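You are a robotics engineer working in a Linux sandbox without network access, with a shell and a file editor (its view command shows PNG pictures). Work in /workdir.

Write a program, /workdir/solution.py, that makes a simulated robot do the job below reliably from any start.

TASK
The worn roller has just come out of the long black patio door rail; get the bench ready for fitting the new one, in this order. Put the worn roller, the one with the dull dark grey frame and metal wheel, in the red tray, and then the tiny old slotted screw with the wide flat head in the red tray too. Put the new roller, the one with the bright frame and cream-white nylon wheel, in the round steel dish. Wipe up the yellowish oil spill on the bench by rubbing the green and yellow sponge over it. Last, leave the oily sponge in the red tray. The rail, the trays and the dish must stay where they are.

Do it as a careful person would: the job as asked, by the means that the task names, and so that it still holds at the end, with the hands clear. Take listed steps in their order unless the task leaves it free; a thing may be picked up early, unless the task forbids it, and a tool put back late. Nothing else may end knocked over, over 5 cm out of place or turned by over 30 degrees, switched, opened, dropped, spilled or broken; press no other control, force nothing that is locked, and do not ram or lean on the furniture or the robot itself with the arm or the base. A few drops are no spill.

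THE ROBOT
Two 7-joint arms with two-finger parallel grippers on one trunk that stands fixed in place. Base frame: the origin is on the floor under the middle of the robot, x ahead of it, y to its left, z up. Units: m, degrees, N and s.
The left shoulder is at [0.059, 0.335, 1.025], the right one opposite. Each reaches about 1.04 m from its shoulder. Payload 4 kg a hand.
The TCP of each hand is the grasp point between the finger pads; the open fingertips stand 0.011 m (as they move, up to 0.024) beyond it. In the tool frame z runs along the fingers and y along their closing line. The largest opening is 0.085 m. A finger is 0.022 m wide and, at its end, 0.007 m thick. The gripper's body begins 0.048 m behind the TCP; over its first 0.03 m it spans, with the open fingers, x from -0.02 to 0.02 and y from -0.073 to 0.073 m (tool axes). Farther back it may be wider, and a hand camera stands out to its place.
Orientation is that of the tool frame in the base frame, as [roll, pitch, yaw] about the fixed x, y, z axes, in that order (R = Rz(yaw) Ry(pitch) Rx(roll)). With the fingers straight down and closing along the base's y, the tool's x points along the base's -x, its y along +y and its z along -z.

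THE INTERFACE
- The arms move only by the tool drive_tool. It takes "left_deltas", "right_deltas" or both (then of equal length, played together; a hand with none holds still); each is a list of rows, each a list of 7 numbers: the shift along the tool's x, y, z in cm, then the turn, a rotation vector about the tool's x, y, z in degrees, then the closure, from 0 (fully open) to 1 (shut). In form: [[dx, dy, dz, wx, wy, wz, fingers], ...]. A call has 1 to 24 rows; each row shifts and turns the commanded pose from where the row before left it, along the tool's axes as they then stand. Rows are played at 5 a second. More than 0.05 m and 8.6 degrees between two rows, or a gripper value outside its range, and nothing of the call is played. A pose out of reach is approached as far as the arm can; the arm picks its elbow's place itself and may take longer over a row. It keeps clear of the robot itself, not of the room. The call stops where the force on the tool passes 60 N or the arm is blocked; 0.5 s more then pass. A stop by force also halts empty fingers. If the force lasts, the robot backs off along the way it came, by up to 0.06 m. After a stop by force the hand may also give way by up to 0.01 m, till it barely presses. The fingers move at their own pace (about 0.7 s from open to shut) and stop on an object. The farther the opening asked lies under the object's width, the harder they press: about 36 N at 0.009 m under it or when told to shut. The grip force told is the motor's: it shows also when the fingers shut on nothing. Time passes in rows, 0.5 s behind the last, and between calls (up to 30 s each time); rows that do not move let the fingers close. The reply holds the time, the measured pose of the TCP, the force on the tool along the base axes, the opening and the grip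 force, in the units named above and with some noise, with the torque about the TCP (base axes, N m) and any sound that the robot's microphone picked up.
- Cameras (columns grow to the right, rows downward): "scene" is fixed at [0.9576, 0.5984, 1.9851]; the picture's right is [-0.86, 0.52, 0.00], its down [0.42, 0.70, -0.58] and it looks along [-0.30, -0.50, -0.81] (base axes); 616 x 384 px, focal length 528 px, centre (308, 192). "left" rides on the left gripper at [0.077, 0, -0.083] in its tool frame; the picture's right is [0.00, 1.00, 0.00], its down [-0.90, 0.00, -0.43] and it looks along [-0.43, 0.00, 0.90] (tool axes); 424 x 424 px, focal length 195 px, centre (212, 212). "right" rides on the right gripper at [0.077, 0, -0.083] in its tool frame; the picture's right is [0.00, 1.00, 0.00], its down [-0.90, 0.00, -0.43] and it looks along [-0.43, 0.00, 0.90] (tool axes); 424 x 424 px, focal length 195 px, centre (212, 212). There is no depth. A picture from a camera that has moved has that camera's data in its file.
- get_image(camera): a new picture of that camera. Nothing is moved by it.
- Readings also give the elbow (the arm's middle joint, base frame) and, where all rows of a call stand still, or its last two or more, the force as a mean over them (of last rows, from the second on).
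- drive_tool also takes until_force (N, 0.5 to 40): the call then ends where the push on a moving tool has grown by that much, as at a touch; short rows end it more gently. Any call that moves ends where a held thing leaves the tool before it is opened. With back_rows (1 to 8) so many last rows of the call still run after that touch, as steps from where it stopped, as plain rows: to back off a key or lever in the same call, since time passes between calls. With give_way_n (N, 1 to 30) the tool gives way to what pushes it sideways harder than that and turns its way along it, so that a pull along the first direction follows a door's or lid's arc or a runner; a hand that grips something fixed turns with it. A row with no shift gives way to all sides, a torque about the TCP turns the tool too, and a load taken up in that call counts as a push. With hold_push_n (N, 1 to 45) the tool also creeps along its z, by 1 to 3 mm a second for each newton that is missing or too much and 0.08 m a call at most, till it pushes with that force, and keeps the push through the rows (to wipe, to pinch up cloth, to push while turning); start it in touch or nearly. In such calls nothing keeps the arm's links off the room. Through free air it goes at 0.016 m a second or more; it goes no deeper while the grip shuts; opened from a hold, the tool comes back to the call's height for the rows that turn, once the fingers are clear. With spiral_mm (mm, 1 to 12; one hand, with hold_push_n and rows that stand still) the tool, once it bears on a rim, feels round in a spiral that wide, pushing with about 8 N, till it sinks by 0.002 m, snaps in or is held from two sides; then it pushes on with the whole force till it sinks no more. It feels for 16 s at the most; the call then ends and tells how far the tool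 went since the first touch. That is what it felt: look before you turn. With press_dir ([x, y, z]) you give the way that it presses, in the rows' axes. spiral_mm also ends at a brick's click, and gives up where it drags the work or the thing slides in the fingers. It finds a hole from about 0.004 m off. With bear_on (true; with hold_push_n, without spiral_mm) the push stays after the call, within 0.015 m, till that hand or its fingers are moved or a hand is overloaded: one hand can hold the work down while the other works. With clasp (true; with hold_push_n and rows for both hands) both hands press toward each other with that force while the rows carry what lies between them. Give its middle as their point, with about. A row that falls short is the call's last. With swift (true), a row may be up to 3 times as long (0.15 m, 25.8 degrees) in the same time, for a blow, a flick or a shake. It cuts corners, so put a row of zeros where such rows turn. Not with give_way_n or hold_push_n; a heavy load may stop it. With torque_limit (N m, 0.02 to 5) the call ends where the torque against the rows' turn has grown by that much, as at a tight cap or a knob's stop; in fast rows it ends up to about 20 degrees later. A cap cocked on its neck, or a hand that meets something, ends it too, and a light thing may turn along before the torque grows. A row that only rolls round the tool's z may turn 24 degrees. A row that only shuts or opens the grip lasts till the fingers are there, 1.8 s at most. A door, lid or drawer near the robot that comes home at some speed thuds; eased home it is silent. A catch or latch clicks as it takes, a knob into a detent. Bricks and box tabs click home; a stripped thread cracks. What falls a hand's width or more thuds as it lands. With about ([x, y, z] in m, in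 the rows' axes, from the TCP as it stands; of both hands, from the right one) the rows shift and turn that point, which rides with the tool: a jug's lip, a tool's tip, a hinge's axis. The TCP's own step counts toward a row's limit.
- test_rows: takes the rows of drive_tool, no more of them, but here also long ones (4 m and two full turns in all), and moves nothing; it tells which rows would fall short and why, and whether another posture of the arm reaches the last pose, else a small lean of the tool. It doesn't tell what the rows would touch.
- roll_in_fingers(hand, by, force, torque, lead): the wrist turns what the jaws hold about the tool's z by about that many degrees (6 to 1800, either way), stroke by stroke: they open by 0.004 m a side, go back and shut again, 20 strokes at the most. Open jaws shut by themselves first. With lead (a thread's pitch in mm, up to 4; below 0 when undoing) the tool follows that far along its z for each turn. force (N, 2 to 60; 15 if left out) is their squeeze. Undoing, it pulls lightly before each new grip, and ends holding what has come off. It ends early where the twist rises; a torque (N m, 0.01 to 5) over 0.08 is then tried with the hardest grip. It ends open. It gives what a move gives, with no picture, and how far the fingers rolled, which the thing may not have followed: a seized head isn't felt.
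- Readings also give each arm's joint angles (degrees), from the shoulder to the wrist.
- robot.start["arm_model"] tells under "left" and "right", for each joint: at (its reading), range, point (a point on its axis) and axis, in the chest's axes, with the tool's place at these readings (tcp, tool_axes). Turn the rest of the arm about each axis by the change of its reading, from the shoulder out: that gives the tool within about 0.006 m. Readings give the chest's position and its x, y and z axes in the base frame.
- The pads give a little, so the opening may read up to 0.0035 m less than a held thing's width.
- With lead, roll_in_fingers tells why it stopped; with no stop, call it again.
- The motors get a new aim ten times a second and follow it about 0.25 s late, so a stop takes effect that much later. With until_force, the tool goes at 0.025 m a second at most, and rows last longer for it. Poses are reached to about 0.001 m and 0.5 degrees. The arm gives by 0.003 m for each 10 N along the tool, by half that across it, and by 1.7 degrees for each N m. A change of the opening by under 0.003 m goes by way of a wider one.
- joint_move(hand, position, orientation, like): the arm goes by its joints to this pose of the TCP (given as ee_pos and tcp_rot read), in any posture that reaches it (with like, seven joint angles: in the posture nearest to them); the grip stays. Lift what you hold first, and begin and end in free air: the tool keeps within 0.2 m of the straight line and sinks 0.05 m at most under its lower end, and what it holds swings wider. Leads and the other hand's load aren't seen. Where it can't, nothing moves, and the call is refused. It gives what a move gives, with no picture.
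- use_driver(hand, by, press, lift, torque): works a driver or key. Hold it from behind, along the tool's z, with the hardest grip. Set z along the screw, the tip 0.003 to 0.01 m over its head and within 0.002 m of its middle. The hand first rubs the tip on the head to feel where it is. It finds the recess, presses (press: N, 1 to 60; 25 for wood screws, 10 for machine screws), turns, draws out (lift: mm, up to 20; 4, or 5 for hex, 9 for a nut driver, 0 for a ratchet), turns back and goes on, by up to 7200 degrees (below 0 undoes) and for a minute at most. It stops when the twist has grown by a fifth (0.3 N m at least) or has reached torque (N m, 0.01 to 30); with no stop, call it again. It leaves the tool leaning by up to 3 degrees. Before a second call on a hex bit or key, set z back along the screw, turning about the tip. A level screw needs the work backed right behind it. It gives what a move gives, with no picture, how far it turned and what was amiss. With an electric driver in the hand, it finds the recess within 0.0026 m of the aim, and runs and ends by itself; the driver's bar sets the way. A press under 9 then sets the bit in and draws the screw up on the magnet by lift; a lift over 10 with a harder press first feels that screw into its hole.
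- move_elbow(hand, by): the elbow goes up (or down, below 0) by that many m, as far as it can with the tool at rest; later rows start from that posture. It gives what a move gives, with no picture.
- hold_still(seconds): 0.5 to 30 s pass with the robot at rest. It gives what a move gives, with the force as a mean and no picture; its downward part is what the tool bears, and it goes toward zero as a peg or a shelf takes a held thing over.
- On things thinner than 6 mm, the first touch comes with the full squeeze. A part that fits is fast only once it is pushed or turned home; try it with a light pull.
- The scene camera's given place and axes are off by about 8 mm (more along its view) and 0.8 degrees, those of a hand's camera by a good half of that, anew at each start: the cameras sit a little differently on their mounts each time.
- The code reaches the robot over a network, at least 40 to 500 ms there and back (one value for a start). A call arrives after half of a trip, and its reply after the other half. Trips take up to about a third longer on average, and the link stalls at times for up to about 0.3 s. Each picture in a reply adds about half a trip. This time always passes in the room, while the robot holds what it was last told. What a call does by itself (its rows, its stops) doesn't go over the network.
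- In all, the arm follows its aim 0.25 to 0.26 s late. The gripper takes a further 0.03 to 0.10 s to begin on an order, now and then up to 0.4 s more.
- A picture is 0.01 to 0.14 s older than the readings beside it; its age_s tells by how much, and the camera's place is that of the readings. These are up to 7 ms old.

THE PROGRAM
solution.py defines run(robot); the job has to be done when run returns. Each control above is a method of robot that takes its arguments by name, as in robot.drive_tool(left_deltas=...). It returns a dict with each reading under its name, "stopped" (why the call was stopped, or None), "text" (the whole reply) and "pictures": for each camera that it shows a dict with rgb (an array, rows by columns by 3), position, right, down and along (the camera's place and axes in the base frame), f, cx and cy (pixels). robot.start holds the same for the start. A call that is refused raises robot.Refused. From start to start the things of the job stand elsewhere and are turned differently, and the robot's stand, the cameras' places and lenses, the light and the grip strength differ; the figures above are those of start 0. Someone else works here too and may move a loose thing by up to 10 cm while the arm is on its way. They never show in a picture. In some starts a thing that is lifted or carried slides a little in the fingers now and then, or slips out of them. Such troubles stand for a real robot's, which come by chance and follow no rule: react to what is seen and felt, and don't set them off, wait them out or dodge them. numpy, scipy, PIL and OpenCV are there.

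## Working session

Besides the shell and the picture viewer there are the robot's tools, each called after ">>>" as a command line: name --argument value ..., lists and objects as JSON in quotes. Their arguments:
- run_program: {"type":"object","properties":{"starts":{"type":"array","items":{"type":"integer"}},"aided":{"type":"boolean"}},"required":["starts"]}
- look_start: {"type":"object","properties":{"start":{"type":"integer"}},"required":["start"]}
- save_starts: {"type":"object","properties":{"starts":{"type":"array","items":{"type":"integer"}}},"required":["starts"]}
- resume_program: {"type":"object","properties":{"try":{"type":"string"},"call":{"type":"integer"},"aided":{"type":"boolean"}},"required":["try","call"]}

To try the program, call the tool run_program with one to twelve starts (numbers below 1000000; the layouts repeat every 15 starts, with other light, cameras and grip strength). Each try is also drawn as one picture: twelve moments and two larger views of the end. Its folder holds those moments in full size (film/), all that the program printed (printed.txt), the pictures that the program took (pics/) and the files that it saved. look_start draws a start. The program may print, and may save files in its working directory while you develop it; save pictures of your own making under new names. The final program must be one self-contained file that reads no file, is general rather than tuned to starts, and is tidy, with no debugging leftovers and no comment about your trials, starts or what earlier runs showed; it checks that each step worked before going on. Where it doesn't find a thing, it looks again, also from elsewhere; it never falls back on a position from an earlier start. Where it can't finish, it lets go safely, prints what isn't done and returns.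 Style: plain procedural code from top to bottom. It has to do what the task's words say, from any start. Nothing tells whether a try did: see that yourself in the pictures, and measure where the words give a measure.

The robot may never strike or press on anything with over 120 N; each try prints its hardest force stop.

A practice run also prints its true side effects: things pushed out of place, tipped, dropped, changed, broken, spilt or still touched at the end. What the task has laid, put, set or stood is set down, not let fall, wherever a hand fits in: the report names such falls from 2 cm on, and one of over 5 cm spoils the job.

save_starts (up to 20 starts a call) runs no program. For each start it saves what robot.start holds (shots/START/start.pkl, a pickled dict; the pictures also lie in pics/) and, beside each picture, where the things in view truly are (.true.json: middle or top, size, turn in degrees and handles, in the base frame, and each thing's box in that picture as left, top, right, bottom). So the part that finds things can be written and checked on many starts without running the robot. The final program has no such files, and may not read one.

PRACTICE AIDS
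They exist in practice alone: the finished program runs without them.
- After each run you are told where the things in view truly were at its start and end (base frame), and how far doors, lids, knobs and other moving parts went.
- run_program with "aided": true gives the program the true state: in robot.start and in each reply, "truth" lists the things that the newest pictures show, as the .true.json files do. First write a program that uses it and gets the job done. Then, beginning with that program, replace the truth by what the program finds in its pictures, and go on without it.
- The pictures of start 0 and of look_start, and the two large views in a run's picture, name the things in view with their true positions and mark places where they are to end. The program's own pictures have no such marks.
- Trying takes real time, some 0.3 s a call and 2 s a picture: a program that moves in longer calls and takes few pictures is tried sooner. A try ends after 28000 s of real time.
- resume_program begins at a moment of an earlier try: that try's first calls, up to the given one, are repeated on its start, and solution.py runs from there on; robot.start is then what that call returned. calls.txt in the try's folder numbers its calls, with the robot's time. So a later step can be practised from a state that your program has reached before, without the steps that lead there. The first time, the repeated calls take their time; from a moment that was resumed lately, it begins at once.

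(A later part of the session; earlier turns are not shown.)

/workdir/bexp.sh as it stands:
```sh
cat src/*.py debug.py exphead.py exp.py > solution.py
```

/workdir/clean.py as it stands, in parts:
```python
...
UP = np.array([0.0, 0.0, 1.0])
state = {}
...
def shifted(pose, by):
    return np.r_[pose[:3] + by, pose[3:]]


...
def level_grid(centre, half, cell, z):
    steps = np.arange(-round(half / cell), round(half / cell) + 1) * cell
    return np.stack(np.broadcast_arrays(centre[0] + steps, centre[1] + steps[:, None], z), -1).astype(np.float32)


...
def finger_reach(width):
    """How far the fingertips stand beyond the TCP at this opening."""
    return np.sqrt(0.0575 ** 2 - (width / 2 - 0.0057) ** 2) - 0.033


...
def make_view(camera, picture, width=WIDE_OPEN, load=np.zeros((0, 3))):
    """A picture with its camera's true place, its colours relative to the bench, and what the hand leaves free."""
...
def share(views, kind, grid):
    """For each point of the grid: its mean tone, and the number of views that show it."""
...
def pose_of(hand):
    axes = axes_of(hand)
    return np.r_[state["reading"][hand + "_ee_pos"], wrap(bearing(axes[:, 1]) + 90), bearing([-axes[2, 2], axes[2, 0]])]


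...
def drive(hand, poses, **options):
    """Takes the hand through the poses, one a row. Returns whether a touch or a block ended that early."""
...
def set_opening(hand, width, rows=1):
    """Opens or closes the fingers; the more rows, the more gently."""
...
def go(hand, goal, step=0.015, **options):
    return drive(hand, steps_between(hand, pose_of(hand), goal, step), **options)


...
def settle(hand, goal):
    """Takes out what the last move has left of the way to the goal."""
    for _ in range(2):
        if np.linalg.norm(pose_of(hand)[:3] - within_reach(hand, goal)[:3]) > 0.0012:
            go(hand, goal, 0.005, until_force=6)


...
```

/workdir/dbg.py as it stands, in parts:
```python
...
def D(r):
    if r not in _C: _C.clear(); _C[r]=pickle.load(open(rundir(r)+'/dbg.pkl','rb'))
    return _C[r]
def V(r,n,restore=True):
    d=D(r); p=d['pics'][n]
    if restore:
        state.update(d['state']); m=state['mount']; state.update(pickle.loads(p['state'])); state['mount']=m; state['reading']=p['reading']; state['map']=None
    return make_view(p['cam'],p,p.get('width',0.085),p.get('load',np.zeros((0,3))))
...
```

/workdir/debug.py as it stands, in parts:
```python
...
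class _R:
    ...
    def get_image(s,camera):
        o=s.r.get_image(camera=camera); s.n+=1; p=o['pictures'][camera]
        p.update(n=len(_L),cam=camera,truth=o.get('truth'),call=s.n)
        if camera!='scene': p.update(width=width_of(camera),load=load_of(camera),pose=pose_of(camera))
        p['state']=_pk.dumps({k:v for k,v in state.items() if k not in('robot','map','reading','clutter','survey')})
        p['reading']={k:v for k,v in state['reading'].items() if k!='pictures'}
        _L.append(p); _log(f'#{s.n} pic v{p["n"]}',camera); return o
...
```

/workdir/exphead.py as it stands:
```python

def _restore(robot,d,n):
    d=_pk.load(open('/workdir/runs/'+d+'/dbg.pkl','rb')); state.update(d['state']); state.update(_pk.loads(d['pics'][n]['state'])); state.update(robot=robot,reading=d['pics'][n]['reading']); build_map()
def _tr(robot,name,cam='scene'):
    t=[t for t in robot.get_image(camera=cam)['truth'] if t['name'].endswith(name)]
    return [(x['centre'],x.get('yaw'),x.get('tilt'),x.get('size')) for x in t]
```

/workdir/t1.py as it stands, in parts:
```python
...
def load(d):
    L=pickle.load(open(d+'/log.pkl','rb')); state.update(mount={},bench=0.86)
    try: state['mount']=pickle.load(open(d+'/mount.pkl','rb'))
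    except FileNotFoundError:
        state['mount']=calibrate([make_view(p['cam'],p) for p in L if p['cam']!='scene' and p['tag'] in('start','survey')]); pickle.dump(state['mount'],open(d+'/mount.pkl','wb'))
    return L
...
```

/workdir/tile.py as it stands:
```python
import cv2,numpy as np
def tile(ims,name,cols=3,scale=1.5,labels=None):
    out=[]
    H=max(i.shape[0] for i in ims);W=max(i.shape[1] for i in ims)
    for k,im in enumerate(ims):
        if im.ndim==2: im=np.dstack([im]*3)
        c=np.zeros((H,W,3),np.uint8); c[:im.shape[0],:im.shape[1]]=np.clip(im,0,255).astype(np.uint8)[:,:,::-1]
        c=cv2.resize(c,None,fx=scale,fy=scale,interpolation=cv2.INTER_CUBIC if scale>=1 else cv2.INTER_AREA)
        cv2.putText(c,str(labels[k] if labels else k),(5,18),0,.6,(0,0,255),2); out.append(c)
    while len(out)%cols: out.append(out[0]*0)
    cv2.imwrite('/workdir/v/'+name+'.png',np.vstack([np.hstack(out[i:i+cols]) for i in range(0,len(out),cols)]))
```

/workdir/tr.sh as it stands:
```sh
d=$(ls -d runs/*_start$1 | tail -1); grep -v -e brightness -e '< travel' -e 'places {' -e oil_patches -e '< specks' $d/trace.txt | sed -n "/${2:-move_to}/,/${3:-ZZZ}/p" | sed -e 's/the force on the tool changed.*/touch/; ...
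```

```bash
cd /workdir; for r in 039_start551101 032_start151 036_start70006 036_start180886 028_start136; do echo == $r; grep -v -e brightness -e '< travel' -e 'places {' -e oil_patches -e '< specks' -e 'spot ' runs/$r/trace.txt | sed -n '/close_on sponge/,/look_after sponge/p' | sed -e 's/the force on the tool changed.*/touch/; s/  */ /g; s/until_force/uf/; s/ drive//; s/stopped in//; s/(\w* hand)//; s/side=1 //' | cut -c1-150 | head -$([ $r = 039_start551101 ] && echo 16 || echo 14); done
```

```text
== 039_start551101
 > close_on sponge {hand=left pose=[ 0.5281 0.6328 0.8934 315.2113 4. ] opening=0.085 way=[-0.0495 0.0491 0.9976] cost=8.631 goal=oil}
 #109 left 2 t 261.9 [0.5255, 0.6351, 0.9431] F [-0.4, 1.1, -0.2] w 0.0853 g 0.0 
 #110 left 6 uf=5 t 263.8 [0.5266, 0.6344, 0.913] F [-0.1, 0.1, 0.5] w 0.0853 g 0.1 
 #111 left 5 uf=4 t 265.4 [0.5274, 0.6322, 0.8924] F [0.0, 1.1, -0.2] w 0.0853 g 0.0 
 #112 left 6 t 269.1 [0.528, 0.632, 0.8957] F [0.5, -0.3, 4.0] w 0.0406 g 7.1 
 > lift sponge left [-0.0495 0.0491 0.9976]
 #113 left 4 t 271.1 [0.5274, 0.6328, 0.9111] F [-0.3, -0.2, -0.4] w 0.0417 g 6.0 
 #114 hold_ left 0 t 272.7 [0.5274, 0.6327, 0.9111] F [0.3, 0.1, 0.5] w 0.0417 g 5.6 
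 #115 left 4 t 274.2 [0.5279, 0.6314, 0.9494] F [0.0, -0.5, -0.8] w 0.0417 g 5.8 
 < lift => True (34.2s)
 < close_on => True (82.3s)
< pick_up => oil (153.5s)
> rub left [[ 0.552 0.4626 0.8957 15.2236 4.0002],[ 0.4727 0.5419 0.8957 15.2236 4.0002],[ 0.485 0.5542 0.8957 15.2236 4.0002],[ 0.554 0.4852 0.8957 1
 #116 left 9 t 277.0 [0.5534, 0.4631, 0.9149] F [1.0, 0.1, -0.2] w 0.0417 g 5.7 
 #117 left 10 uf=4 t 279.5 [0.5526, 0.4622, 0.898] F [0.3, 0.1, 3.4] w 0.041 g 7.1  row 9 : touch
 #118 left 24 hold_push_n=6 t 285.0 [0.5304, 0.4618, 0.8935] F [1.4, 3.0, 5.3] w 0.041 g 7.2 
== 032_start151
 > close_on sponge {hand=left pose=[ 0.5258 0.6305 0.8934 314.5943 4. ] opening=0.085 way=[-0.049 0.0497 0.9976] cost=8.736 goal=red tray}
 #103 left 2 t 239.6 [0.5232, 0.6335, 0.9431] F [-0.4, -0.1, 0.6] w 0.0851 g 0.1 
 #104 left 6 uf=5 t 241.4 [0.5268, 0.6301, 0.9138] F [-0.8, 0.1, -0.1] w 0.0851 g 0.0 
 #105 left 1 uf=6 t 242.2 [0.5246, 0.6321, 0.9145] F [-0.6, -0.2, 0.0] w 0.0851 g 0.0 
 #106 left 1 uf=6 t 243.1 [0.5247, 0.6312, 0.9133] F [-1.0, 0.6, -1.0] w 0.0851 g 0.1 
 #107 left 5 uf=4 t 244.8 [0.5247, 0.6312, 0.8925] F [0.0, -0.1, -0.1] w 0.0851 g 0.0 
 #108 left 6 t 248.1 [0.5253, 0.6303, 0.895] F [-0.1, 0.8, 5.2] w 0.0416 g 7.4 
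 > lift sponge left [-0.049 0.0497 0.9976]
 #109 left 4 t 249.6 [0.5245, 0.6309, 0.91] F [0.6, 0.2, -0.2] w 0.0412 g 5.8 
 #110 hold_ left 0 t 251.3 [0.5244, 0.6308, 0.9097] F [0.4, -0.2, -0.3] w 0.0412 g 5.9 
 #111 left 4 t 252.7 [0.5266, 0.6311, 0.9484] F [0.4, 0.3, 0.1] w 0.0412 g 5.8 
 < lift => True (20.7s)
 < close_on => True (51.6s)
< pick_up => red tray (86.3s)
== 036_start70006
 > close_on sponge {hand=left pose=[ 0.5293 0.6283 0.8934 314.8202 4. ] opening=0.085 way=[-0.0492 0.0495 0.9976] cost=8.617 goal=red tray}
 #110 left 2 t 247.5 [0.5265, 0.6305, 0.9446] F [-0.9, 0.2, -0.4] w 0.0852 g 0.0 
 #111 left 7 uf=5 t 249.5 [0.5272, 0.628, 0.9116] F [0.0, 0.1, -0.3] w 0.0852 g 0.1 
 #112 left 1 uf=6 t 250.4 [0.5281, 0.6297, 0.9138] F [-0.1, 0.3, -0.7] w 0.0852 g 0.0 
 #113 left 6 uf=4 t 252.3 [0.53, 0.6274, 0.8934] F [0.4, -0.5, -0.9] w 0.0852 g 0.0 
 #114 left 6 t 255.2 [0.5303, 0.6281, 0.8964] F [-0.5, -0.6, 4.0] w 0.043 g 7.4 
 > lift sponge left [-0.0492 0.0495 0.9976]
 #115 left 4 t 256.6 [0.531, 0.6275, 0.9115] F [0.3, 0.4, -0.4] w 0.0425 g 5.9 
 #116 hold_ left 0 t 258.3 [0.5309, 0.6275, 0.9113] F [0.0, 0.2, 0.4] w 0.0425 g 5.6 
 #117 left 4 t 259.8 [0.5297, 0.6288, 0.9501] F [0.5, -0.1, 0.3] w 0.0425 g 5.2 
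 < lift => True (15.0s)
 < close_on => True (36.0s)
< pick_up => red tray (71.2s)
> rub <(779, 3)>
== 036_start180886
 > close_on sponge {hand=left pose=[ 0.5303 0.6271 0.8929 314.8968 0. ] opening=0.085 way=[-0. -0. 1.] cost=6.587 goal=red tray}
 #107 left 2 t 253.8 [0.5304, 0.6267, 0.9422] F [0.1, -0.2, 1.0] w 0.0847 g 0.0 
 #108 left 6 uf=5 t 255.7 [0.5299, 0.6281, 0.912] F [-0.3, -0.4, -0.5] w 0.0847 g 0.1 
 #109 left 1 uf=6 t 256.6 [0.5297, 0.6272, 0.9135] F [0.7, 0.2, -0.6] w 0.0847 g 0.1 
 #110 left 6 uf=4 t 258.5 [0.5301, 0.627, 0.8925] F [0.3, 0.2, 0.6] w 0.0847 g 0.0 
 #111 left 6 t 261.4 [0.5311, 0.6266, 0.8963] F [-0.4, 0.6, 5.4] w 0.0412 g 7.7 
 > lift sponge left [-0. -0. 1.]
 #112 left 4 t 262.8 [0.531, 0.6269, 0.9105] F [-0.2, -0.3, 0.2] w 0.0409 g 5.5 
 #113 hold_ left 0 t 264.5 [0.531, 0.627, 0.9105] F [-0.7, -0.1, -0.5] w 0.0409 g 5.7 
 #114 left 4 t 266.0 [0.5318, 0.6276, 0.9509] F [0.8, -0.3, 0.8] w 0.0409 g 5.9 
 < lift => True (19.2s)
 < close_on => True (45.8s)
< pick_up => red tray (92.8s)
> rub <(782, 3)>
== 028_start136
 > close_on sponge {hand=left pose=[ 0.5273 0.6312 0.8934 314.625 4. ] opening=0.085 way=[-0.049 0.0496 0.9976] cost=8.724 goal=red tray}
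 #107 left 2 t 246.4 [0.5249, 0.6344, 0.9433] F [0.0, -0.4, 0.3] w 0.0853 g 0.1 
 #108 left 7 uf=5 t 248.4 [0.5263, 0.6313, 0.9141] F [0.2, 0.0, -0.4] w 0.0853 g 0.0 
 #109 left 6 uf=4 t 250.2 [0.5274, 0.6308, 0.8933] F [0.2, 0.0, 0.4] w 0.0853 g 0.0 
 #110 left 6 t 253.6 [0.5277, 0.6309, 0.8965] F [-0.3, -0.3, 4.4] w 0.0416 g 7.3 
 > lift sponge left [-0.049 0.0496 0.9976]
 #111 left 3 t 254.8 [0.5263, 0.6318, 0.9126] F [0.1, 0.0, -0.6] w 0.0416 g 5.3 
 #112 hold_ left 0 t 256.4 [0.5263, 0.6316, 0.9124] F [0.2, -0.6, -0.5] w 0.0416 g 5.9 
 #113 left 4 t 257.9 [0.5256, 0.6341, 0.9487] F [1.2, 0.4, -0.3] w 0.0416 g 5.9 
 < lift => True (16.4s)
 < close_on => True (40.6s)
< pick_up => red tray (84.9s)
> rub <(804, 3)>
 #114 left 5 t 260.0 [0.4622, 0.5553, 0.9169] F [-0.4, -0.2, -0.8] w 0.0416 g 5.8 
```

```bash
cd /workdir; cat > t25.py <<'E'
from dbg import *
ims=[];lab=[]
for r,ns in (('039_start551101',(27,28,29,30)),('036_start70006',None),('032_start151',None)):
    d=D(r)
    if ns is None:
        k=[i for i,p in enumerate(d['pics']) if 0.035<p.get('width',0)<0.046][-1]; ns=(k-1,k,k+1,k+2)
    for n in ns:
        if n<len(d['pics']): ims.append(cv2.resize(d['pics'][n]['rgb'][140:350,100:340],None,fx=2,fy=2,interpolation=cv2.INTER_CUBIC)); lab.append(f'{r[9:]}:{n}')
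ims=[(255*(im/255.)**0.7).astype(np.uint8) for im in ims]
tile(ims,'o1',4,1,lab)
E
python t25.py
```

```text
(no output)
```

View /workdir/v/o1.png

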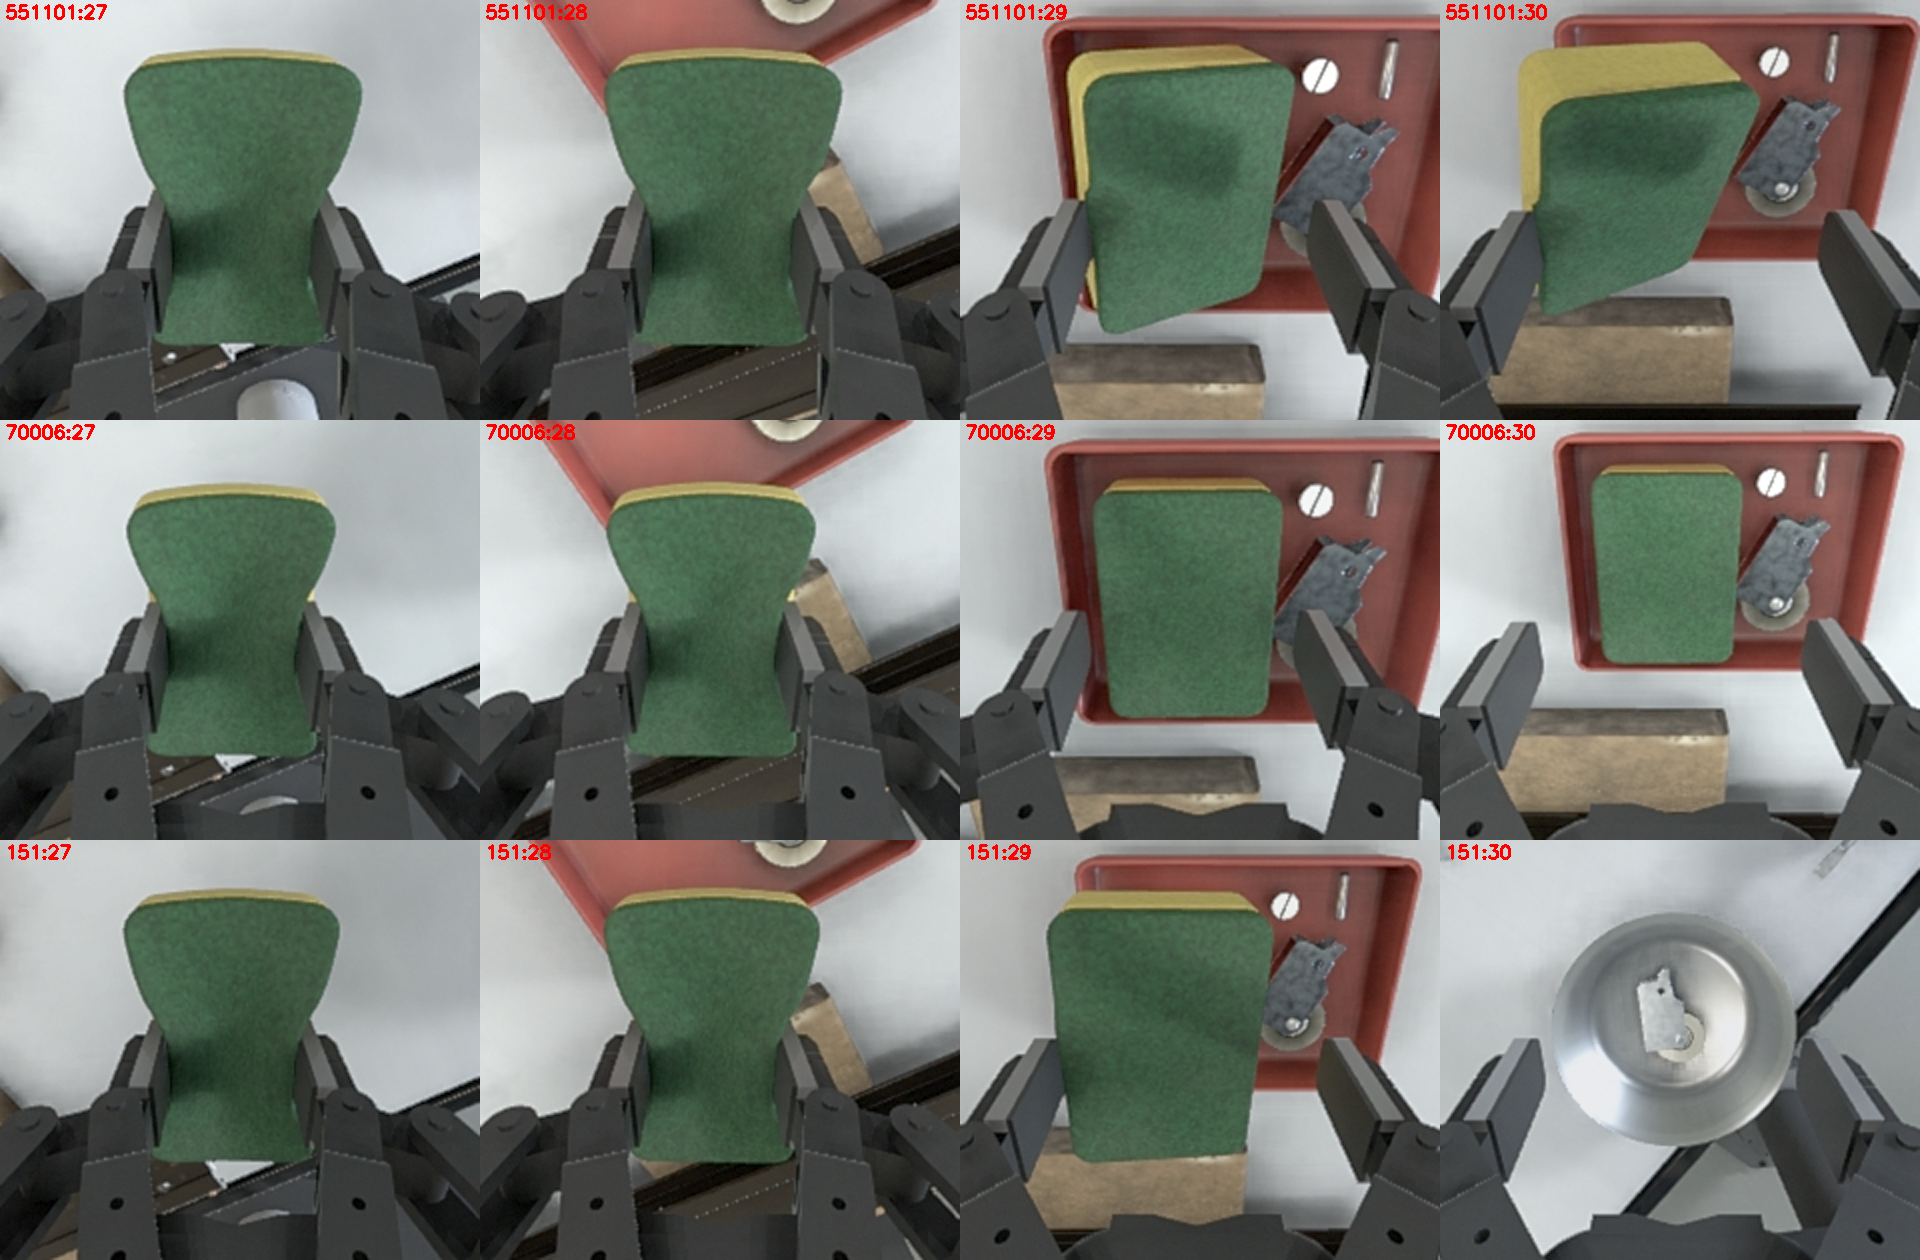

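```bash
cd /workdir; grep -E '#(11[6-9]|12[0-4]) ' runs/039_start551101/trace.txt | cut -c1-160; cat > exp.py <<'E'
def _sp(robot,h):
    r=robot.get_image(camera=h)
    return np.array([t['centre'] for t in r['truth'] if t['name'].endswith('sponge')][0])
def run(robot):
    _restore(robot,'039_start551101',27)
    state['reading']=robot.start; h='left'; state['held']=None; state['opening'][h]=0.04
    p=pose_of(h); b=state['bench']
    def release(tag):
        q=pose_of(h)
        set_opening(h,0.069,3)
        go(h,shifted(q,0.045*UP),0.01)
        c=_sp(robot,h); print(tag,'z',round(q[2],4),'sponge',c,'STUCK' if c[2]>0.882 else '',flush=True)
        return c,q
    go(h,np.r_[p[:2],0.895,p[3:]],0.004,until_force=3)
    c,q=release('after rub')
    for k in range(4):
        if c[2]<0.882: break
        go(h,shifted(q,-0.004*UP),0.004,until_force=3)
        if k==0: pass
        else: drive(h,[pose_of(h)+[0,0,0,t,0] for t in (6,6,-6,-6,0)],until_force=4)
        go(h,shifted(q,0.045*UP),0.01)
        c=_sp(robot,h); print('free try',k,c)
    for squeeze in (0.04,0.03):
      for e in (15,17,18,19,20,21,22,23,24,26):
        g=np.r_[c[:2],b+0.031-e/1000+finger_reach(0.04),p[3],0]
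        set_opening(h,0.08)
        go(h,shifted(g,0.03*UP)); go(h,g,0.008)
        set_opening(h,squeeze,4)
        f=state['reading'][h+'_grasp_force']
        c,q=release(f'sq {squeeze} e {e} grip {f}')
        for k in range(4):
            if c[2]<0.882: break
            go(h,shifted(q,-0.004*UP),0.004,until_force=3)
            if k: drive(h,[pose_of(h)+[0,0,0,t,0] for t in (6,6,-6,-6,0)],until_force=4)
            go(h,shifted(q,0.045*UP),0.01)
            c=_sp(robot,h); print('   free try',k,c)
E
sh bexp.sh
```

```text
    #116 drive left 9  t 277.0 [0.5534, 0.4631, 0.9149] F [1.0, 0.1, -0.2] w 0.0417 g 5.7 
  #117 drive left 10 until_force=4 t 279.5 [0.5526, 0.4622, 0.898] F [0.3, 0.1, 3.4] w 0.041 g 7.1 stopped in row 9 (left hand): the force on the tool changed b
  #118 drive left 24 hold_push_n=6 t 285.0 [0.5304, 0.4618, 0.8935] F [1.4, 3.0, 5.3] w 0.041 g 7.2 
  #119 drive left 24 hold_push_n=6 t 290.4 [0.5114, 0.5021, 0.8931] F [2.1, -1.6, 5.8] w 0.041 g 7.6 
  #120 drive left 10 hold_push_n=6 t 293.1 [0.505, 0.5084, 0.8932] F [-2.8, 2.0, 5.9] w 0.0413 g 8.4 
  #121 drive left 4  t 295.1 [0.5065, 0.5075, 0.9405] F [0.5, -0.2, 0.0] w 0.0417 g 6.0 
    #122 drive left 4  t 296.6 [0.4265, 0.4897, 0.9716] F [-0.1, 0.6, -0.8] w 0.0417 g 5.6 
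  #123 pic v27 left
        #124 drive left 9  t 300.1 [0.3192, 0.6851, 0.9713] F [-0.5, 0.3, -0.4] w 0.0417 g 5.6 
```

>>> resume_program --try "039_start551101" --call 123 --aided true

```text
start 551101: the program ran to its end; ended at 546 s after 144 calls; force stops 0; side effects: none; picture: runs/040_start551101/film.png
truly, at the start (base frame, m): worn door roller middle [0.308, 0.495, 0.918], turned -25.0 degrees; red scrap tray middle [0.396, 0.707, 0.875], turned -45.0 degrees; old slotted screw middle [0.32, 0.665, 0.868], turned -155.0 degrees; new nylon roller middle [0.768, 0.678, 0.867], turned -18.0 degrees; parts dish middle [0.532, 0.271, 0.882], turned -179.0 degrees; sponge middle [0.53, 0.629, 0.876]; worn wheel at the rail's vice end middle [0.285, 0.496, 0.918], turned to 0.0 degrees (shut 0.0, open 360.0); deck board offcut middle [0.215, 0.617, 0.872], turned -45.0 degrees; driver chuck middle [0.659, 0.124, 0.885], turned to -0.0 degrees (shut 0.0, open 360.0); blue parts tray middle [0.622, 0.7, 0.868], turned 45.0 degrees; torque collar middle [0.677, 0.103, 0.885], turned to 80.0 degrees (shut 0.0, open 240.0); direction switch middle [0.69, 0.045, 0.885], slid to 0.014 (shut 0.0, open 0.014); driver trigger middle [0.73, 0.103, 0.885], slid to -0.0 (shut 0.0, open 0.008)
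truly, at the end (base frame, m): worn door roller middle [0.417, 0.684, 0.871], turned 14.0 degrees; red scrap tray middle [0.396, 0.707, 0.875], turned -45.0 degrees; new nylon roller middle [0.544, 0.271, 0.871], turned -16.0 degrees; parts dish middle [0.532, 0.271, 0.882], turned -179.0 degrees; sponge middle [0.445, 0.498, 0.876]; worn wheel at the rail's vice end middle [0.399, 0.669, 0.871], turned to 2.2 degrees (shut 0.0, open 360.0); nylon roller wheel middle [0.521, 0.267, 0.871], turned to 2.8 degrees (shut 0.0, open 360.0); deck board offcut middle [0.215, 0.617, 0.872], turned -45.0 degrees; blue parts tray middle [0.622, 0.7, 0.868], turned 45.0 degrees; flat screwdriver middle [0.739, 0.464, 0.873], turned -142.0 degrees; driver chuck middle [0.659, 0.124, 0.885], turned to -0.0 degrees (shut 0.0, open 360.0); slip-joint pliers middle [0.741, 0.804, 0.866], turned 45.0 degrees; pliers handle middle [0.733, 0.83, 0.864], turned to 11.0 degrees (shut 0.0, open 26.0)
truly, parts that move: worn wheel at the rail's vice end turns from 0 (shut) to 360 (open) degrees: 0 at the start, 0 to 2.2 on the way, 2.2 at the end; driver chuck turns from 0 (shut) to 360 (open) degrees: -0 at the start, -0 to -0 on the way, -0 at the end; torque collar turns from 0 (shut) to 240 (open) degrees: 80 at the start, 80 to 80 on the way, 80 at the end; direction switch slides from 0 (shut) to 14 (open) mm: 14 at the start, 14 to 14 on the way, 14 at the end; driver trigger slides from 0 (shut) to 8 (open) mm: -0 at the start, -0 to -0 on the way, -0 at the end; orange front battery latch turns from 0 (shut) to 7 (open) degrees: -0 at the start, -0 to -0 on the way, -0 at the end; pliers handle turns from 0 (shut) to 26 (open) degrees: 11 at the start, 11 to 11 on the way, 11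 at the end; nylon roller wheel turns from 0 (shut) to 360 (open) degrees: -0 at the start, -0 to 2.8 on the way, 2.8 at the end
after rub z 0.899 sponge [0.43  0.49  0.876] 
sq 0.04 e 15 grip 6.8 z 0.9014 sponge [0.43  0.489 0.876] 
sq 0.04 e 17 grip 6.5 z 0.8987 sponge [0.431 0.49  0.876] 
sq 0.04 e 18 grip 7.4 z 0.8987 sponge [0.432 0.49  0.876] 
sq 0.04 e 19 grip 7.8 z 0.8967 sponge [0.432 0.491 0.876] 
sq 0.04 e 20 grip 8.4 z 0.895 sponge [0.433 0.491 0.876] 
sq 0.04 e 21 grip 8.0 z 0.8948 sponge [0.434 0.491 0.876] 
sq 0.04 e 22 grip 7.9 z 0.8939 sponge [0.434 0.492 0.876] 
sq 0.04 e 23 grip 8.9 z 0.8928 sponge [0.435 0.492 0.876] 
sq 0.04 e 24 grip 8.9 z 0.891 sponge [0.435 0.492 0.876] 
sq 0.04 e 26 grip 8.7 z 0.8893 sponge [0.436 0.492 0.876] 
sq 0.03 e 15 grip 9.3 z 0.9026 sponge [0.437 0.491 0.876] 
sq 0.03 e 17 grip 10.8 z 0.9007 sponge [0.438 0.492 0.876] 
sq 0.03 e 18 grip 11.5 z 0.8996 sponge [0.44  0.492 0.876] 
sq 0.03 e 19 grip 11.4 z 0.897 sponge [0.44  0.493 0.876] 
sq 0.03 e 20 grip 11.3 z 0.896 sponge [0.441 0.494 0.876] 
sq 0.03 e 21 grip 12.6 z 0.895 sponge [0.442 0.495 0.876] 
sq 0.03 e 22 grip 11.6 z 0.8957 sponge [0.443 0.495 0.876] 
sq 0.03 e 23 grip 12.6 z 0.8929 sponge [0.444 0.495 0.876] 
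sq 0.03 e 24 grip 14.0 z 0.8924 sponge [0.445 0.497 0.876] 
sq 0.03 e 26 grip 13.0 z 0.8907 sponge [0.445 0.498 0.876]
```

```bash
cd /workdir; cat > exp.py <<'E'
def _sp(robot,h):
    r=robot.get_image(camera=h)
    return np.array([t['centre'] for t in r['truth'] if t['name'].endswith('sponge')][0])
def run(robot):
    _restore(robot,'039_start551101',29)
    state['reading']=robot.start; h='left'; state['held']=None; state['opening'][h]=0.04
    p=pose_of(h); b=state['bench']
    def release(tag):
        q=pose_of(h)
        set_opening(h,0.069,3)
        print('  opened',_sp(robot,h))
        go(h,shifted(q,0.025*UP),0.008)
        c=_sp(robot,h); print(tag,'z',round(q[2],4),'sponge',c,'STUCK' if c[2]>0.884 else '',flush=True)
        for k in range(4):
            if c[2]<0.884: break
            go(h,shifted(q,-0.004*UP),0.004,until_force=3)
            if k: drive(h,[pose_of(h)+[0,0,0,t,0] for t in (6,6,-6,-6,0)],until_force=4)
            go(h,shifted(q,0.025*UP),0.008)
            c=_sp(robot,h); print('   free try',k,c)
    release('first')
    for k in range(6):
        go(h,shifted(p,-(0.002+0.001*k)*UP),0.008,until_force=5)
        set_opening(h,0.04,4)
        release(f'again {k}')
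E
sh bexp.sh
```

```text
(no output)
```

>>> resume_program --try "039_start551101" --call 130 --aided true

```text
start 551101: the program ran to its end; ended at 381 s after 43 calls; force stops 0; side effects: none; picture: runs/041_start551101/film.png
truly, at the start (base frame, m): worn door roller middle [0.308, 0.495, 0.918], turned -25.0 degrees; red scrap tray middle [0.396, 0.707, 0.875], turned -45.0 degrees; old slotted screw middle [0.32, 0.665, 0.868], turned -155.0 degrees; new nylon roller middle [0.768, 0.678, 0.867], turned -18.0 degrees; parts dish middle [0.532, 0.271, 0.882], turned -179.0 degrees; sponge middle [0.53, 0.629, 0.876]; worn wheel at the rail's vice end middle [0.285, 0.496, 0.918], turned to 0.0 degrees (shut 0.0, open 360.0); deck board offcut middle [0.215, 0.617, 0.872], turned -45.0 degrees; driver chuck middle [0.659, 0.124, 0.885], turned to -0.0 degrees (shut 0.0, open 360.0); blue parts tray middle [0.622, 0.7, 0.868], turned 45.0 degrees; torque collar middle [0.677, 0.103, 0.885], turned to 80.0 degrees (shut 0.0, open 240.0); direction switch middle [0.69, 0.045, 0.885], slid to 0.014 (shut 0.0, open 0.014); driver trigger middle [0.73, 0.103, 0.885], slid to -0.0 (shut 0.0, open 0.008)
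truly, at the end (base frame, m): worn door roller middle [0.42, 0.682, 0.871], turned 16.0 degrees; red scrap tray middle [0.398, 0.706, 0.875], turned -45.0 degrees; old slotted screw middle [0.44, 0.721, 0.872], turned -154.0 degrees; new nylon roller middle [0.544, 0.271, 0.871], turned -16.0 degrees; parts dish middle [0.532, 0.271, 0.882], turned -179.0 degrees; sponge middle [0.384, 0.73, 0.88]; worn wheel at the rail's vice end middle [0.403, 0.667, 0.871], turned to 2.2 degrees (shut 0.0, open 360.0); old hollow rivet middle [0.461, 0.7, 0.866], turned -45.0 degrees; deck board offcut middle [0.215, 0.617, 0.872], turned -45.0 degrees; blue parts tray middle [0.622, 0.7, 0.868], turned 45.0 degrees; felt wax block middle [0.332, 1.039, 0.874], turned -41.0 degrees; patio door rail middle [0.042, 0.777, 0.898], turned -45.0 degrees; pliers handle middle [0.733, 0.83, 0.864], turned to 11.0 degrees (shut 0.0, open 26.0); slip-joint pliers middle [0.741, 0.804, 0.866], turned 45.0 degrees
truly, parts that move: worn wheel at the rail's vice end turns from 0 (shut) to 360 (open) degrees: 0 at the start, 0 to 2.2 on the way, 2.2 at the end; driver chuck turns from 0 (shut) to 360 (open) degrees: -0 at the start, -0 to -0 on the way, -0 at the end; torque collar turns from 0 (shut) to 240 (open) degrees: 80 at the start, 80 to 80 on the way, 80 at the end; direction switch slides from 0 (shut) to 14 (open) mm: 14 at the start, 14 to 14 on the way, 14 at the end; driver trigger slides from 0 (shut) to 8 (open) mm: -0 at the start, -0 to -0 on the way, -0 at the end; nylon roller wheel turns from 0 (shut) to 360 (open) degrees: 2.8 at the start, 2.8 to 2.8 on the way, 2.8 at the end; pliers handle turns from 0 (shut) to 26 (open) degrees: 11 at the start, 11 to 11 on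 the way, 11 at the end
  opened [0.379 0.729 0.88 ]
first z 0.9045 sponge [0.377 0.732 0.894] STUCK
   free try 0 [0.38  0.729 0.88 ]
  opened [0.382 0.729 0.88 ]
again 0 z 0.9067 sponge [0.382 0.729 0.88 ] 
  opened [0.384 0.73  0.88 ]
again 1 z 0.9058 sponge [0.384 0.73  0.88 ] 
  opened [0.383 0.729 0.88 ]
again 2 z 0.9028 sponge [0.383 0.729 0.88 ] 
  opened [0.384 0.731 0.88 ]
again 3 z 0.9021 sponge [0.384 0.731 0.88 ] 
  opened [0.384 0.73  0.88 ]
again 4 z 0.9013 sponge [0.384 0.73  0.88 ] 
  opened [0.384 0.73  0.88 ]
again 5 z 0.903 sponge [0.384 0.73  0.88 ]
```

```bash
cd /workdir; ls runs/041_start551101/pics | head -50; cat runs/041_start551101/pics/$(ls runs/041_start551101/pics | grep json | head -1); ls runs/035_start151/pics runs/034_start151/pics runs/033_start151/pics; cat runs/033_start151/printed.txt runs/034_start151/printed.txt runs/035_start151/printed.txt | cut -c1-200
```

```text
163_left.json
163_left.png
166_left.json
166_left.png
169_left.json
169_left.png
173_left.json
173_left.png
175_left.json
175_left.png
180_left.json
180_left.png
182_left.json
182_left.png
186_left.json
186_left.png
188_left.json
188_left.png
193_left.json
193_left.png
195_left.json
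195_left.png
199_left.json
199_left.png
201_left.json
201_left.png
206_left.json
206_left.png
208_left.json
208_left.png
{"position": [0.4284, 0.7744, 0.9935], "right": [0.7058, -0.7084, -0.0022], "down": [-0.6585, -0.6573, 0.3665], "along": [-0.261, -0.2572, -0.9305], "f": 194.9, "cx": 212.0, "cy": 212.0, "age_s": 0.121}runs/033_start151/pics:
159_left.json
159_left.png
162_left.json
162_left.png
164_left.json
164_left.png
167_left.json
167_left.png
169_left.json
169_left.png

runs/034_start151/pics:
158_left.json
158_left.png
160_left.json
160_left.png
163_left.json
163_left.png
168_left.json
168_left.png
170_left.json
170_left.png
172_left.json
172_left.png
174_left.json
174_left.png

runs/035_start151/pics:
160_left.json
160_left.png
164_left.json
164_left.png
167_left.json
167_left.png
170_left.json
170_left.png
171_left.json
171_left.png
173_left.json
173_left.png
174_left.json
174_left.png
start [ 0.3776      0.725       0.9624     44.9933726   3.80000577] 0.0688 [([0.379, 0.73, 0.933], None, None, None)]
[-0.1, 0.0, 0.1]
down [ 0.3775  0.7258  0.9042 45.      3.8   ] [0.0, 0.5, 0.7] [([0.379, 0.73, 0.88], None, None, None)]
up2 [ 0.3781  0.7247  0.9248 45.      3.9   ] [([0.379, 0.73, 0.895], None, None, None)]
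pressed [ 0.3767      0.7264      0.9008     45.0066274   3.80000577] [-0.1, -0.2, 1.1] [([0.379, 0.73, 0.88], None, None, None)]
up2 [ 0.3767  0.7259  0.9247 45.      3.8   ] [([0.379, 0.73, 0.88], None, None, None)]
start [ 0.3772  0.7246  0.9035 45.      3.8   ] 0.0689 [([0.379, 0.729, 0.88], None, None, None)]
up2 [ 0.3772      0.7245      0.924      44.9933726   3.80000577] [([0.379, 0.734, 0.889], None, None, None)]
waited [ 0.3772      0.7245      0.924      44.9933726   3.80000577] [([0.379, 0.734, 0.889], None, None, None)]
twisted [ 0.3766      0.7236      0.903      45.30645324  3.70000562] [0.2, 0.2, 0.0] [([0.382, 0.73, 0.88], None, None, None)]
up2 [ 0.3774      0.7257      0.9241     44.70645324  3.70000562] [([0.382, 0.73, 0.88], None, None, None)]
pressed [ 0.3775      0.7246      0.8988     45.25918934  3.90021319] [-0.6, 0.9, 0.7] [([0.382, 0.731, 0.88], None, None, None)]
up2 [ 0.3775      0.7241      0.9241     44.7066274   3.80000577] [([0.382, 0.731, 0.88], None, None, None)]
```

```bash
cd /workdir; cat ed.py; cat > t26.py <<'E'
from dbg import *
import json
from PIL import Image
def pv(r,n,w):
    p=json.load(open(f'runs/{r}/pics/{n}_left.json')); p['rgb']=np.array(Image.open(f'runs/{r}/pics/{n}_left.png').convert('RGB'))
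    return make_view('left',p,w)
def agree(a,b,foot):
    grid=level_grid(foot,0.1,0.002,foot[2]+0.031)
    (ga,ca),(gb,cb)=(share([v],'green',grid) for v in (a,b))
    both=(ca*cb)>0; A=(ga>0.5)[both]; B=(gb>0.5)[both]
    return round((A&B).sum()/(A|B).sum(),3),A.sum(),B.sum()
V('039_start551101',29); foot=state['places']['sponge']['at']
for a,b in ((163,166),(163,169),(173,175),(180,182),(186,188),(193,195),(199,201),(206,208)):
    print(a,b,[agree(pv('041_start551101',a,0.069),pv('041_start551101',b,0.069),foot+[0,0,dz]) for dz in (0,-0.012)])
V('032_start151',29); foot=state['places']['sponge']['at']
for a,b in ((158,160),(168,170),(172,174)):
    print(a,b,[agree(pv('034_start151',a,0.069),pv('034_start151',b,0.069),foot+[0,0,dz]) for dz in (0,-0.012)])
for a,b in ((162,164),(167,169)):
    print(a,b,[agree(pv('033_start151',a,0.069),pv('033_start151',b,0.069),foot+[0,0,dz]) for dz in (0,-0.012)])
E
python t26.py
```

```text
import glob
def sub(a,b):
    hits=[f for f in glob.glob('/workdir/src/*.py') if a in open(f).read()]
    assert len(hits)==1 and open(hits[0]).read().count(a)==1,(hits,a)
    s=open(hits[0]).read(); open(hits[0],'w').write(s.replace(a,b))
def fn(name,text):
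    """replace a whole top-level function"""
    import re
    for f in glob.glob('/workdir/src/*.py'):
        s=open(f).read(); m=re.search(r'^def %s\(.*?(?=^\S|\Z)'%name,s,re.S|re.M)
        if m:
            open(f,'w').write(s[:m.start()]+(text.strip('\n')+'\n\n\n' if text else '')+s[m.end():]); return
    raise KeyError(name)
163 166 [(np.float64(0.806), np.int64(1395), np.int64(1384)), (np.float64(0.817), np.int64(1746), np.int64(1685))]
163 169 [(np.float64(0.959), np.int64(1395), np.int64(1379)), (np.float64(0.94), np.int64(1746), np.int64(1678))]
173 175 [(np.float64(0.989), np.int64(1403), np.int64(1395)), (np.float64(0.967), np.int64(1758), np.int64(1704))]
180 182 [(np.float64(0.991), np.int64(1390), np.int64(1377)), (np.float64(0.964), np.int64(1748), np.int64(1685))]
186 188 [(np.float64(0.996), np.int64(1362), np.int64(1365)), (np.float64(0.967), np.int64(1726), np.int64(1671))]
193 195 [(np.float64(0.992), np.int64(1367), np.int64(1364)), (np.float64(0.965), np.int64(1731), np.int64(1675))]
199 201 [(np.float64(0.997), np.int64(1369), np.int64(1369)), (np.float64(0.969), np.int64(1734), np.int64(1684))]
206 208 [(np.float64(0.992), np.int64(1376), np.int64(1365)), (np.float64(0.958), np.int64(1740), np.int64(1669))]
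158 160 [(np.float64(0.836), np.int64(1357), np.int64(1490)), (np.float64(0.849), np.int64(1692), np.int64(1796))]
168 170 [(np.float64(0.99), np.int64(1358), np.int64(1351)), (np.float64(0.96), np.int64(1689), np.int64(1622))]
172 174 [(np.float64(0.998), np.int64(1332), np.int64(1329)), (np.float64(0.955), np.int64(1670), np.int64(1614))]
162 164 [(np.float64(0.799), np.int64(1352), np.int64(1555)), (np.float64(0.827), np.int64(1671), np.int64(1873))]
167 169 [(np.float64(0.987), np.int64(1342), np.int64(1343)), (np.float64(0.965), np.int64(1675), np.int64(1619))]
```

```bash
cd /workdir; grep -v -e '< travel' -e oil_patches -e '< specks' -e ' drive' -e ' pic ' runs/039_start542399/trace.txt | sed -e 's/  */ /g' | cut -c1-260 | head -70
```

```text
< guess_bench_height [v1,v2,v3,v4,v5] => 0.855 
 < spot blue tray [v1,v2,v3,v4,v5] [0.712 0.1136 0.855 ] 0.45 => {at=[0.9359 0.0551 0.855 ] side=1 score=0.5621 yaw=-180} 
 < spot sponge [v1,v2,v3,v4,v5] [0.712 0.1136 0.855 ] 0.45 => {at=[0.8199 0.0685 0.855 ] side=1 score=0.5241 yaw=89.98} 
 < spot screwdriver [v1,v2,v3,v4,v5] [0.712 0.1136 0.855 ] 0.45 => {at=[ 0.8521 -0.1953 0.855 ] side=1 score=0.5728 yaw=172.9} 
 < spot new roller [v1,v2,v3,v4,v5] [0.712 0.1136 0.855 ] 0.45 => {at=[ 0.9944 -0.0869 0.855 ] side=1 score=0.4175 yaw=127.8} (7.9s)
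 < spot worn roller [v1,v2,v3,v4,v5] [0.712 0.1136 0.855 ] 0.45 => None (7.4s)
< find_things [v1,v2,v3,v4,v5] => [worn roller] (27.8s)
 places {red tray={at=[0.781 0.2205 0.855 ] side=1 score=0.5824 yaw=90} dish={at=[ 0.5813 -0.213 0.855 ] side=1 score=0.4149 yaw=0} rail={at=[0.5796 0.0976 0.855 ] yaw=90.07 side=1 edge=0.082} board={at=[0.5884 0.2817 0.855 ] yaw=90.07 side=1 edge=0.082} blue 
< feel_bench [v1,v2,v3,v4,v5] => 0.8597 (38.5s)
 < spot blue tray [v1,v2,v3,v4,v5] [0.712 0.1136 0.8597] 0.45 => {at=[0.933 0.055 0.8597] side=1 score=0.5763 yaw=-0.008957} 
 < spot sponge [v1,v2,v3,v4,v5] [0.712 0.1136 0.8597] 0.45 => {at=[0.817 0.0686 0.8597] side=1 score=0.4681 yaw=90} (3.0s)
 < spot screwdriver [v1,v2,v3,v4,v5] [0.712 0.1136 0.8597] 0.45 => {at=[ 0.8502 -0.1944 0.8597] side=1 score=0.6226 yaw=172.5} (4.4s)
 < spot new roller [v1,v2,v3,v4,v5] [0.712 0.1136 0.8597] 0.45 => {at=[ 0.9924 -0.0865 0.8597] side=1 score=0.4253 yaw=127.6} (15.6s)
 < spot worn roller [v1,v2,v3,v4,v5] [0.712 0.1136 0.8597] 0.45 => None (13.4s)
< find_things [v1,v2,v3,v4,v5] => [worn roller] (57.0s)
 places {red tray={at=[0.778 0.2186 0.8597] side=1 score=0.5003 yaw=90} dish={at=[ 0.5752 -0.21 0.8597] side=1 score=0.5026 yaw=0} rail={at=[0.5793 0.099 0.8597] yaw=89.85 side=1 edge=0.08} board={at=[0.5888 0.2829 0.8597] yaw=89.85 side=1 edge=0.08} blue tray
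< guess_bench_height [v1,v2,v3,v4,v5] => 0.8597 (5.8s)
 < spot blue tray [v1,v2,v3,v4,v5] [0.712 0.1136 0.8597] 0.45 => {at=[0.933 0.0551 0.8597] side=1 score=0.6176 yaw=180} 
 < spot sponge [v1,v2,v3,v4,v5] [0.712 0.1136 0.8597] 0.45 => {at=[0.817 0.0687 0.8597] side=1 score=0.4873 yaw=89.99} (4.0s)
 < spot screwdriver [v1,v2,v3,v4,v5] [0.712 0.1136 0.8597] 0.45 => {at=[ 0.8502 -0.1944 0.8597] side=1 score=0.6325 yaw=172.5} (4.6s)
 < spot new roller [v1,v2,v3,v4,v5] [0.712 0.1136 0.8597] 0.45 => {at=[0.5676 0.1324 0.9117] side=1 score=0.4548 yaw=-70.16} (15.1s)
 < spot worn roller [v1,v2,v3,v4,v5] [0.712 0.1136 0.8597] 0.45 => None (10.0s)
< find_things [v1,v2,v3,v4,v5] => [worn roller] (52.4s)
 places {red tray={at=[0.7809 0.2187 0.8597] side=1 score=0.5571 yaw=89.86} dish={at=[ 0.5754 -0.2103 0.8597] side=1 score=0.4998 yaw=0} rail={at=[0.5786 0.0985 0.8597] yaw=89.8 side=1 edge=0.08} board={at=[0.5883 0.2825 0.8597] yaw=89.8 side=1 edge=0.08} blue
< feel_bench [v1,v2,v3,v4,v5] => 0.8596 (66.6s)
 < spot blue tray [v1,v2,v3,v4,v5] [0.712 0.1136 0.8596] 0.45 => {at=[0.933 0.055 0.8596] side=1 score=0.6188 yaw=-180} 
 < spot sponge [v1,v2,v3,v4,v5] [0.712 0.1136 0.8596] 0.45 => {at=[0.817 0.0686 0.8596] side=1 score=0.4895 yaw=89.98} 
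 < spot screwdriver [v1,v2,v3,v4,v5] [0.712 0.1136 0.8596] 0.45 => {at=[ 0.8503 -0.1944 0.8596] side=1 score=0.6317 yaw=172.6} 
 < spot new roller [v1,v2,v3,v4,v5] [0.712 0.1136 0.8596] 0.45 => {at=[0.5676 0.1324 0.9116] side=1 score=0.4535 yaw=-70.15} (6.1s)
 < spot worn roller [v1,v2,v3,v4,v5] [0.712 0.1136 0.8596] 0.45 => None (5.5s)
< find_things [v1,v2,v3,v4,v5] => [worn roller] (22.5s)
 places {red tray={at=[0.7809 0.2186 0.8596] side=1 score=0.5639 yaw=89.92} dish={at=[ 0.5754 -0.2103 0.8596] side=1 score=0.4987 yaw=0} rail={at=[0.5795 0.0988 0.8596] yaw=89.92 side=1 edge=0.08} board={at=[0.5887 0.2828 0.8596] yaw=89.92 side=1 edge=0.08} bl
< guess_bench_height [v1,v2,v3,v4,v5] => 0.8596 (3.7s)
 < spot blue tray [v1,v2,v3,v4,v5] [0.712 0.1136 0.8596] 0.45 => {at=[0.933 0.055 0.8596] side=1 score=0.5679 yaw=180} 
 < spot sponge [v1,v2,v3,v4,v5] [0.712 0.1136 0.8596] 0.45 => {at=[0.817 0.0686 0.8596] side=1 score=0.4878 yaw=89.87} 
 < spot screwdriver [v1,v2,v3,v4,v5] [0.712 0.1136 0.8596] 0.45 => {at=[ 0.8502 -0.1944 0.8596] side=1 score=0.618 yaw=172.4} 
 < spot new roller [v1,v2,v3,v4,v5] [0.712 0.1136 0.8596] 0.45 => {at=[0.5676 0.1323 0.9116] side=1 score=0.4722 yaw=-70.18} (7.7s)
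 < spot worn roller [v1,v2,v3,v4,v5] [0.712 0.1136 0.8596] 0.45 => None (10.0s)
< find_things [v1,v2,v3,v4,v5] => [worn roller] (34.9s)
 places {red tray={at=[0.7809 0.2186 0.8596] side=1 score=0.5032 yaw=89.94} dish={at=[ 0.575 -0.2104 0.8596] side=1 score=0.4978 yaw=0} rail={at=[0.5789 0.0983 0.8596] yaw=89.79 side=1 edge=0.08} board={at=[0.5886 0.2823 0.8596] yaw=89.79 side=1 edge=0.08} blu
< feel_bench [v1,v2,v3,v4,v5] => 0.8598 (68.9s)
 < spot blue tray [v1,v2,v3,v4,v5] [0.712 0.1136 0.8598] 0.45 => {at=[0.933 0.0551 0.8598] side=1 score=0.5646 yaw=-180} 
 < spot sponge [v1,v2,v3,v4,v5] [0.712 0.1136 0.8598] 0.45 => {at=[0.817 0.0686 0.8598] side=1 score=0.4891 yaw=89.94} 
 < spot screwdriver [v1,v2,v3,v4,v5] [0.712 0.1136 0.8598] 0.45 => {at=[ 0.8502 -0.1945 0.8598] side=1 score=0.619 yaw=172.5} 
 < spot new roller [v1,v2,v3,v4,v5] [0.712 0.1136 0.8598] 0.45 => {at=[0.5675 0.1323 0.9118] side=1 score=0.4749 yaw=-70.16} (6.8s)
 < spot worn roller [v1,v2,v3,v4,v5] [0.712 0.1136 0.8598] 0.45 => None (6.6s)
< find_things [v1,v2,v3,v4,v5] => [worn roller] (33.5s)
 places {red tray={at=[0.781 0.2186 0.8598] side=1 score=0.4929 yaw=89.98} dish={at=[ 0.575 -0.2103 0.8598] side=1 score=0.4987 yaw=0} rail={at=[0.5785 0.0983 0.8598] yaw=89.77 side=1 edge=0.08} board={at=[0.5882 0.2823 0.8598] yaw=89.77 side=1 edge=0.08} blue
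```

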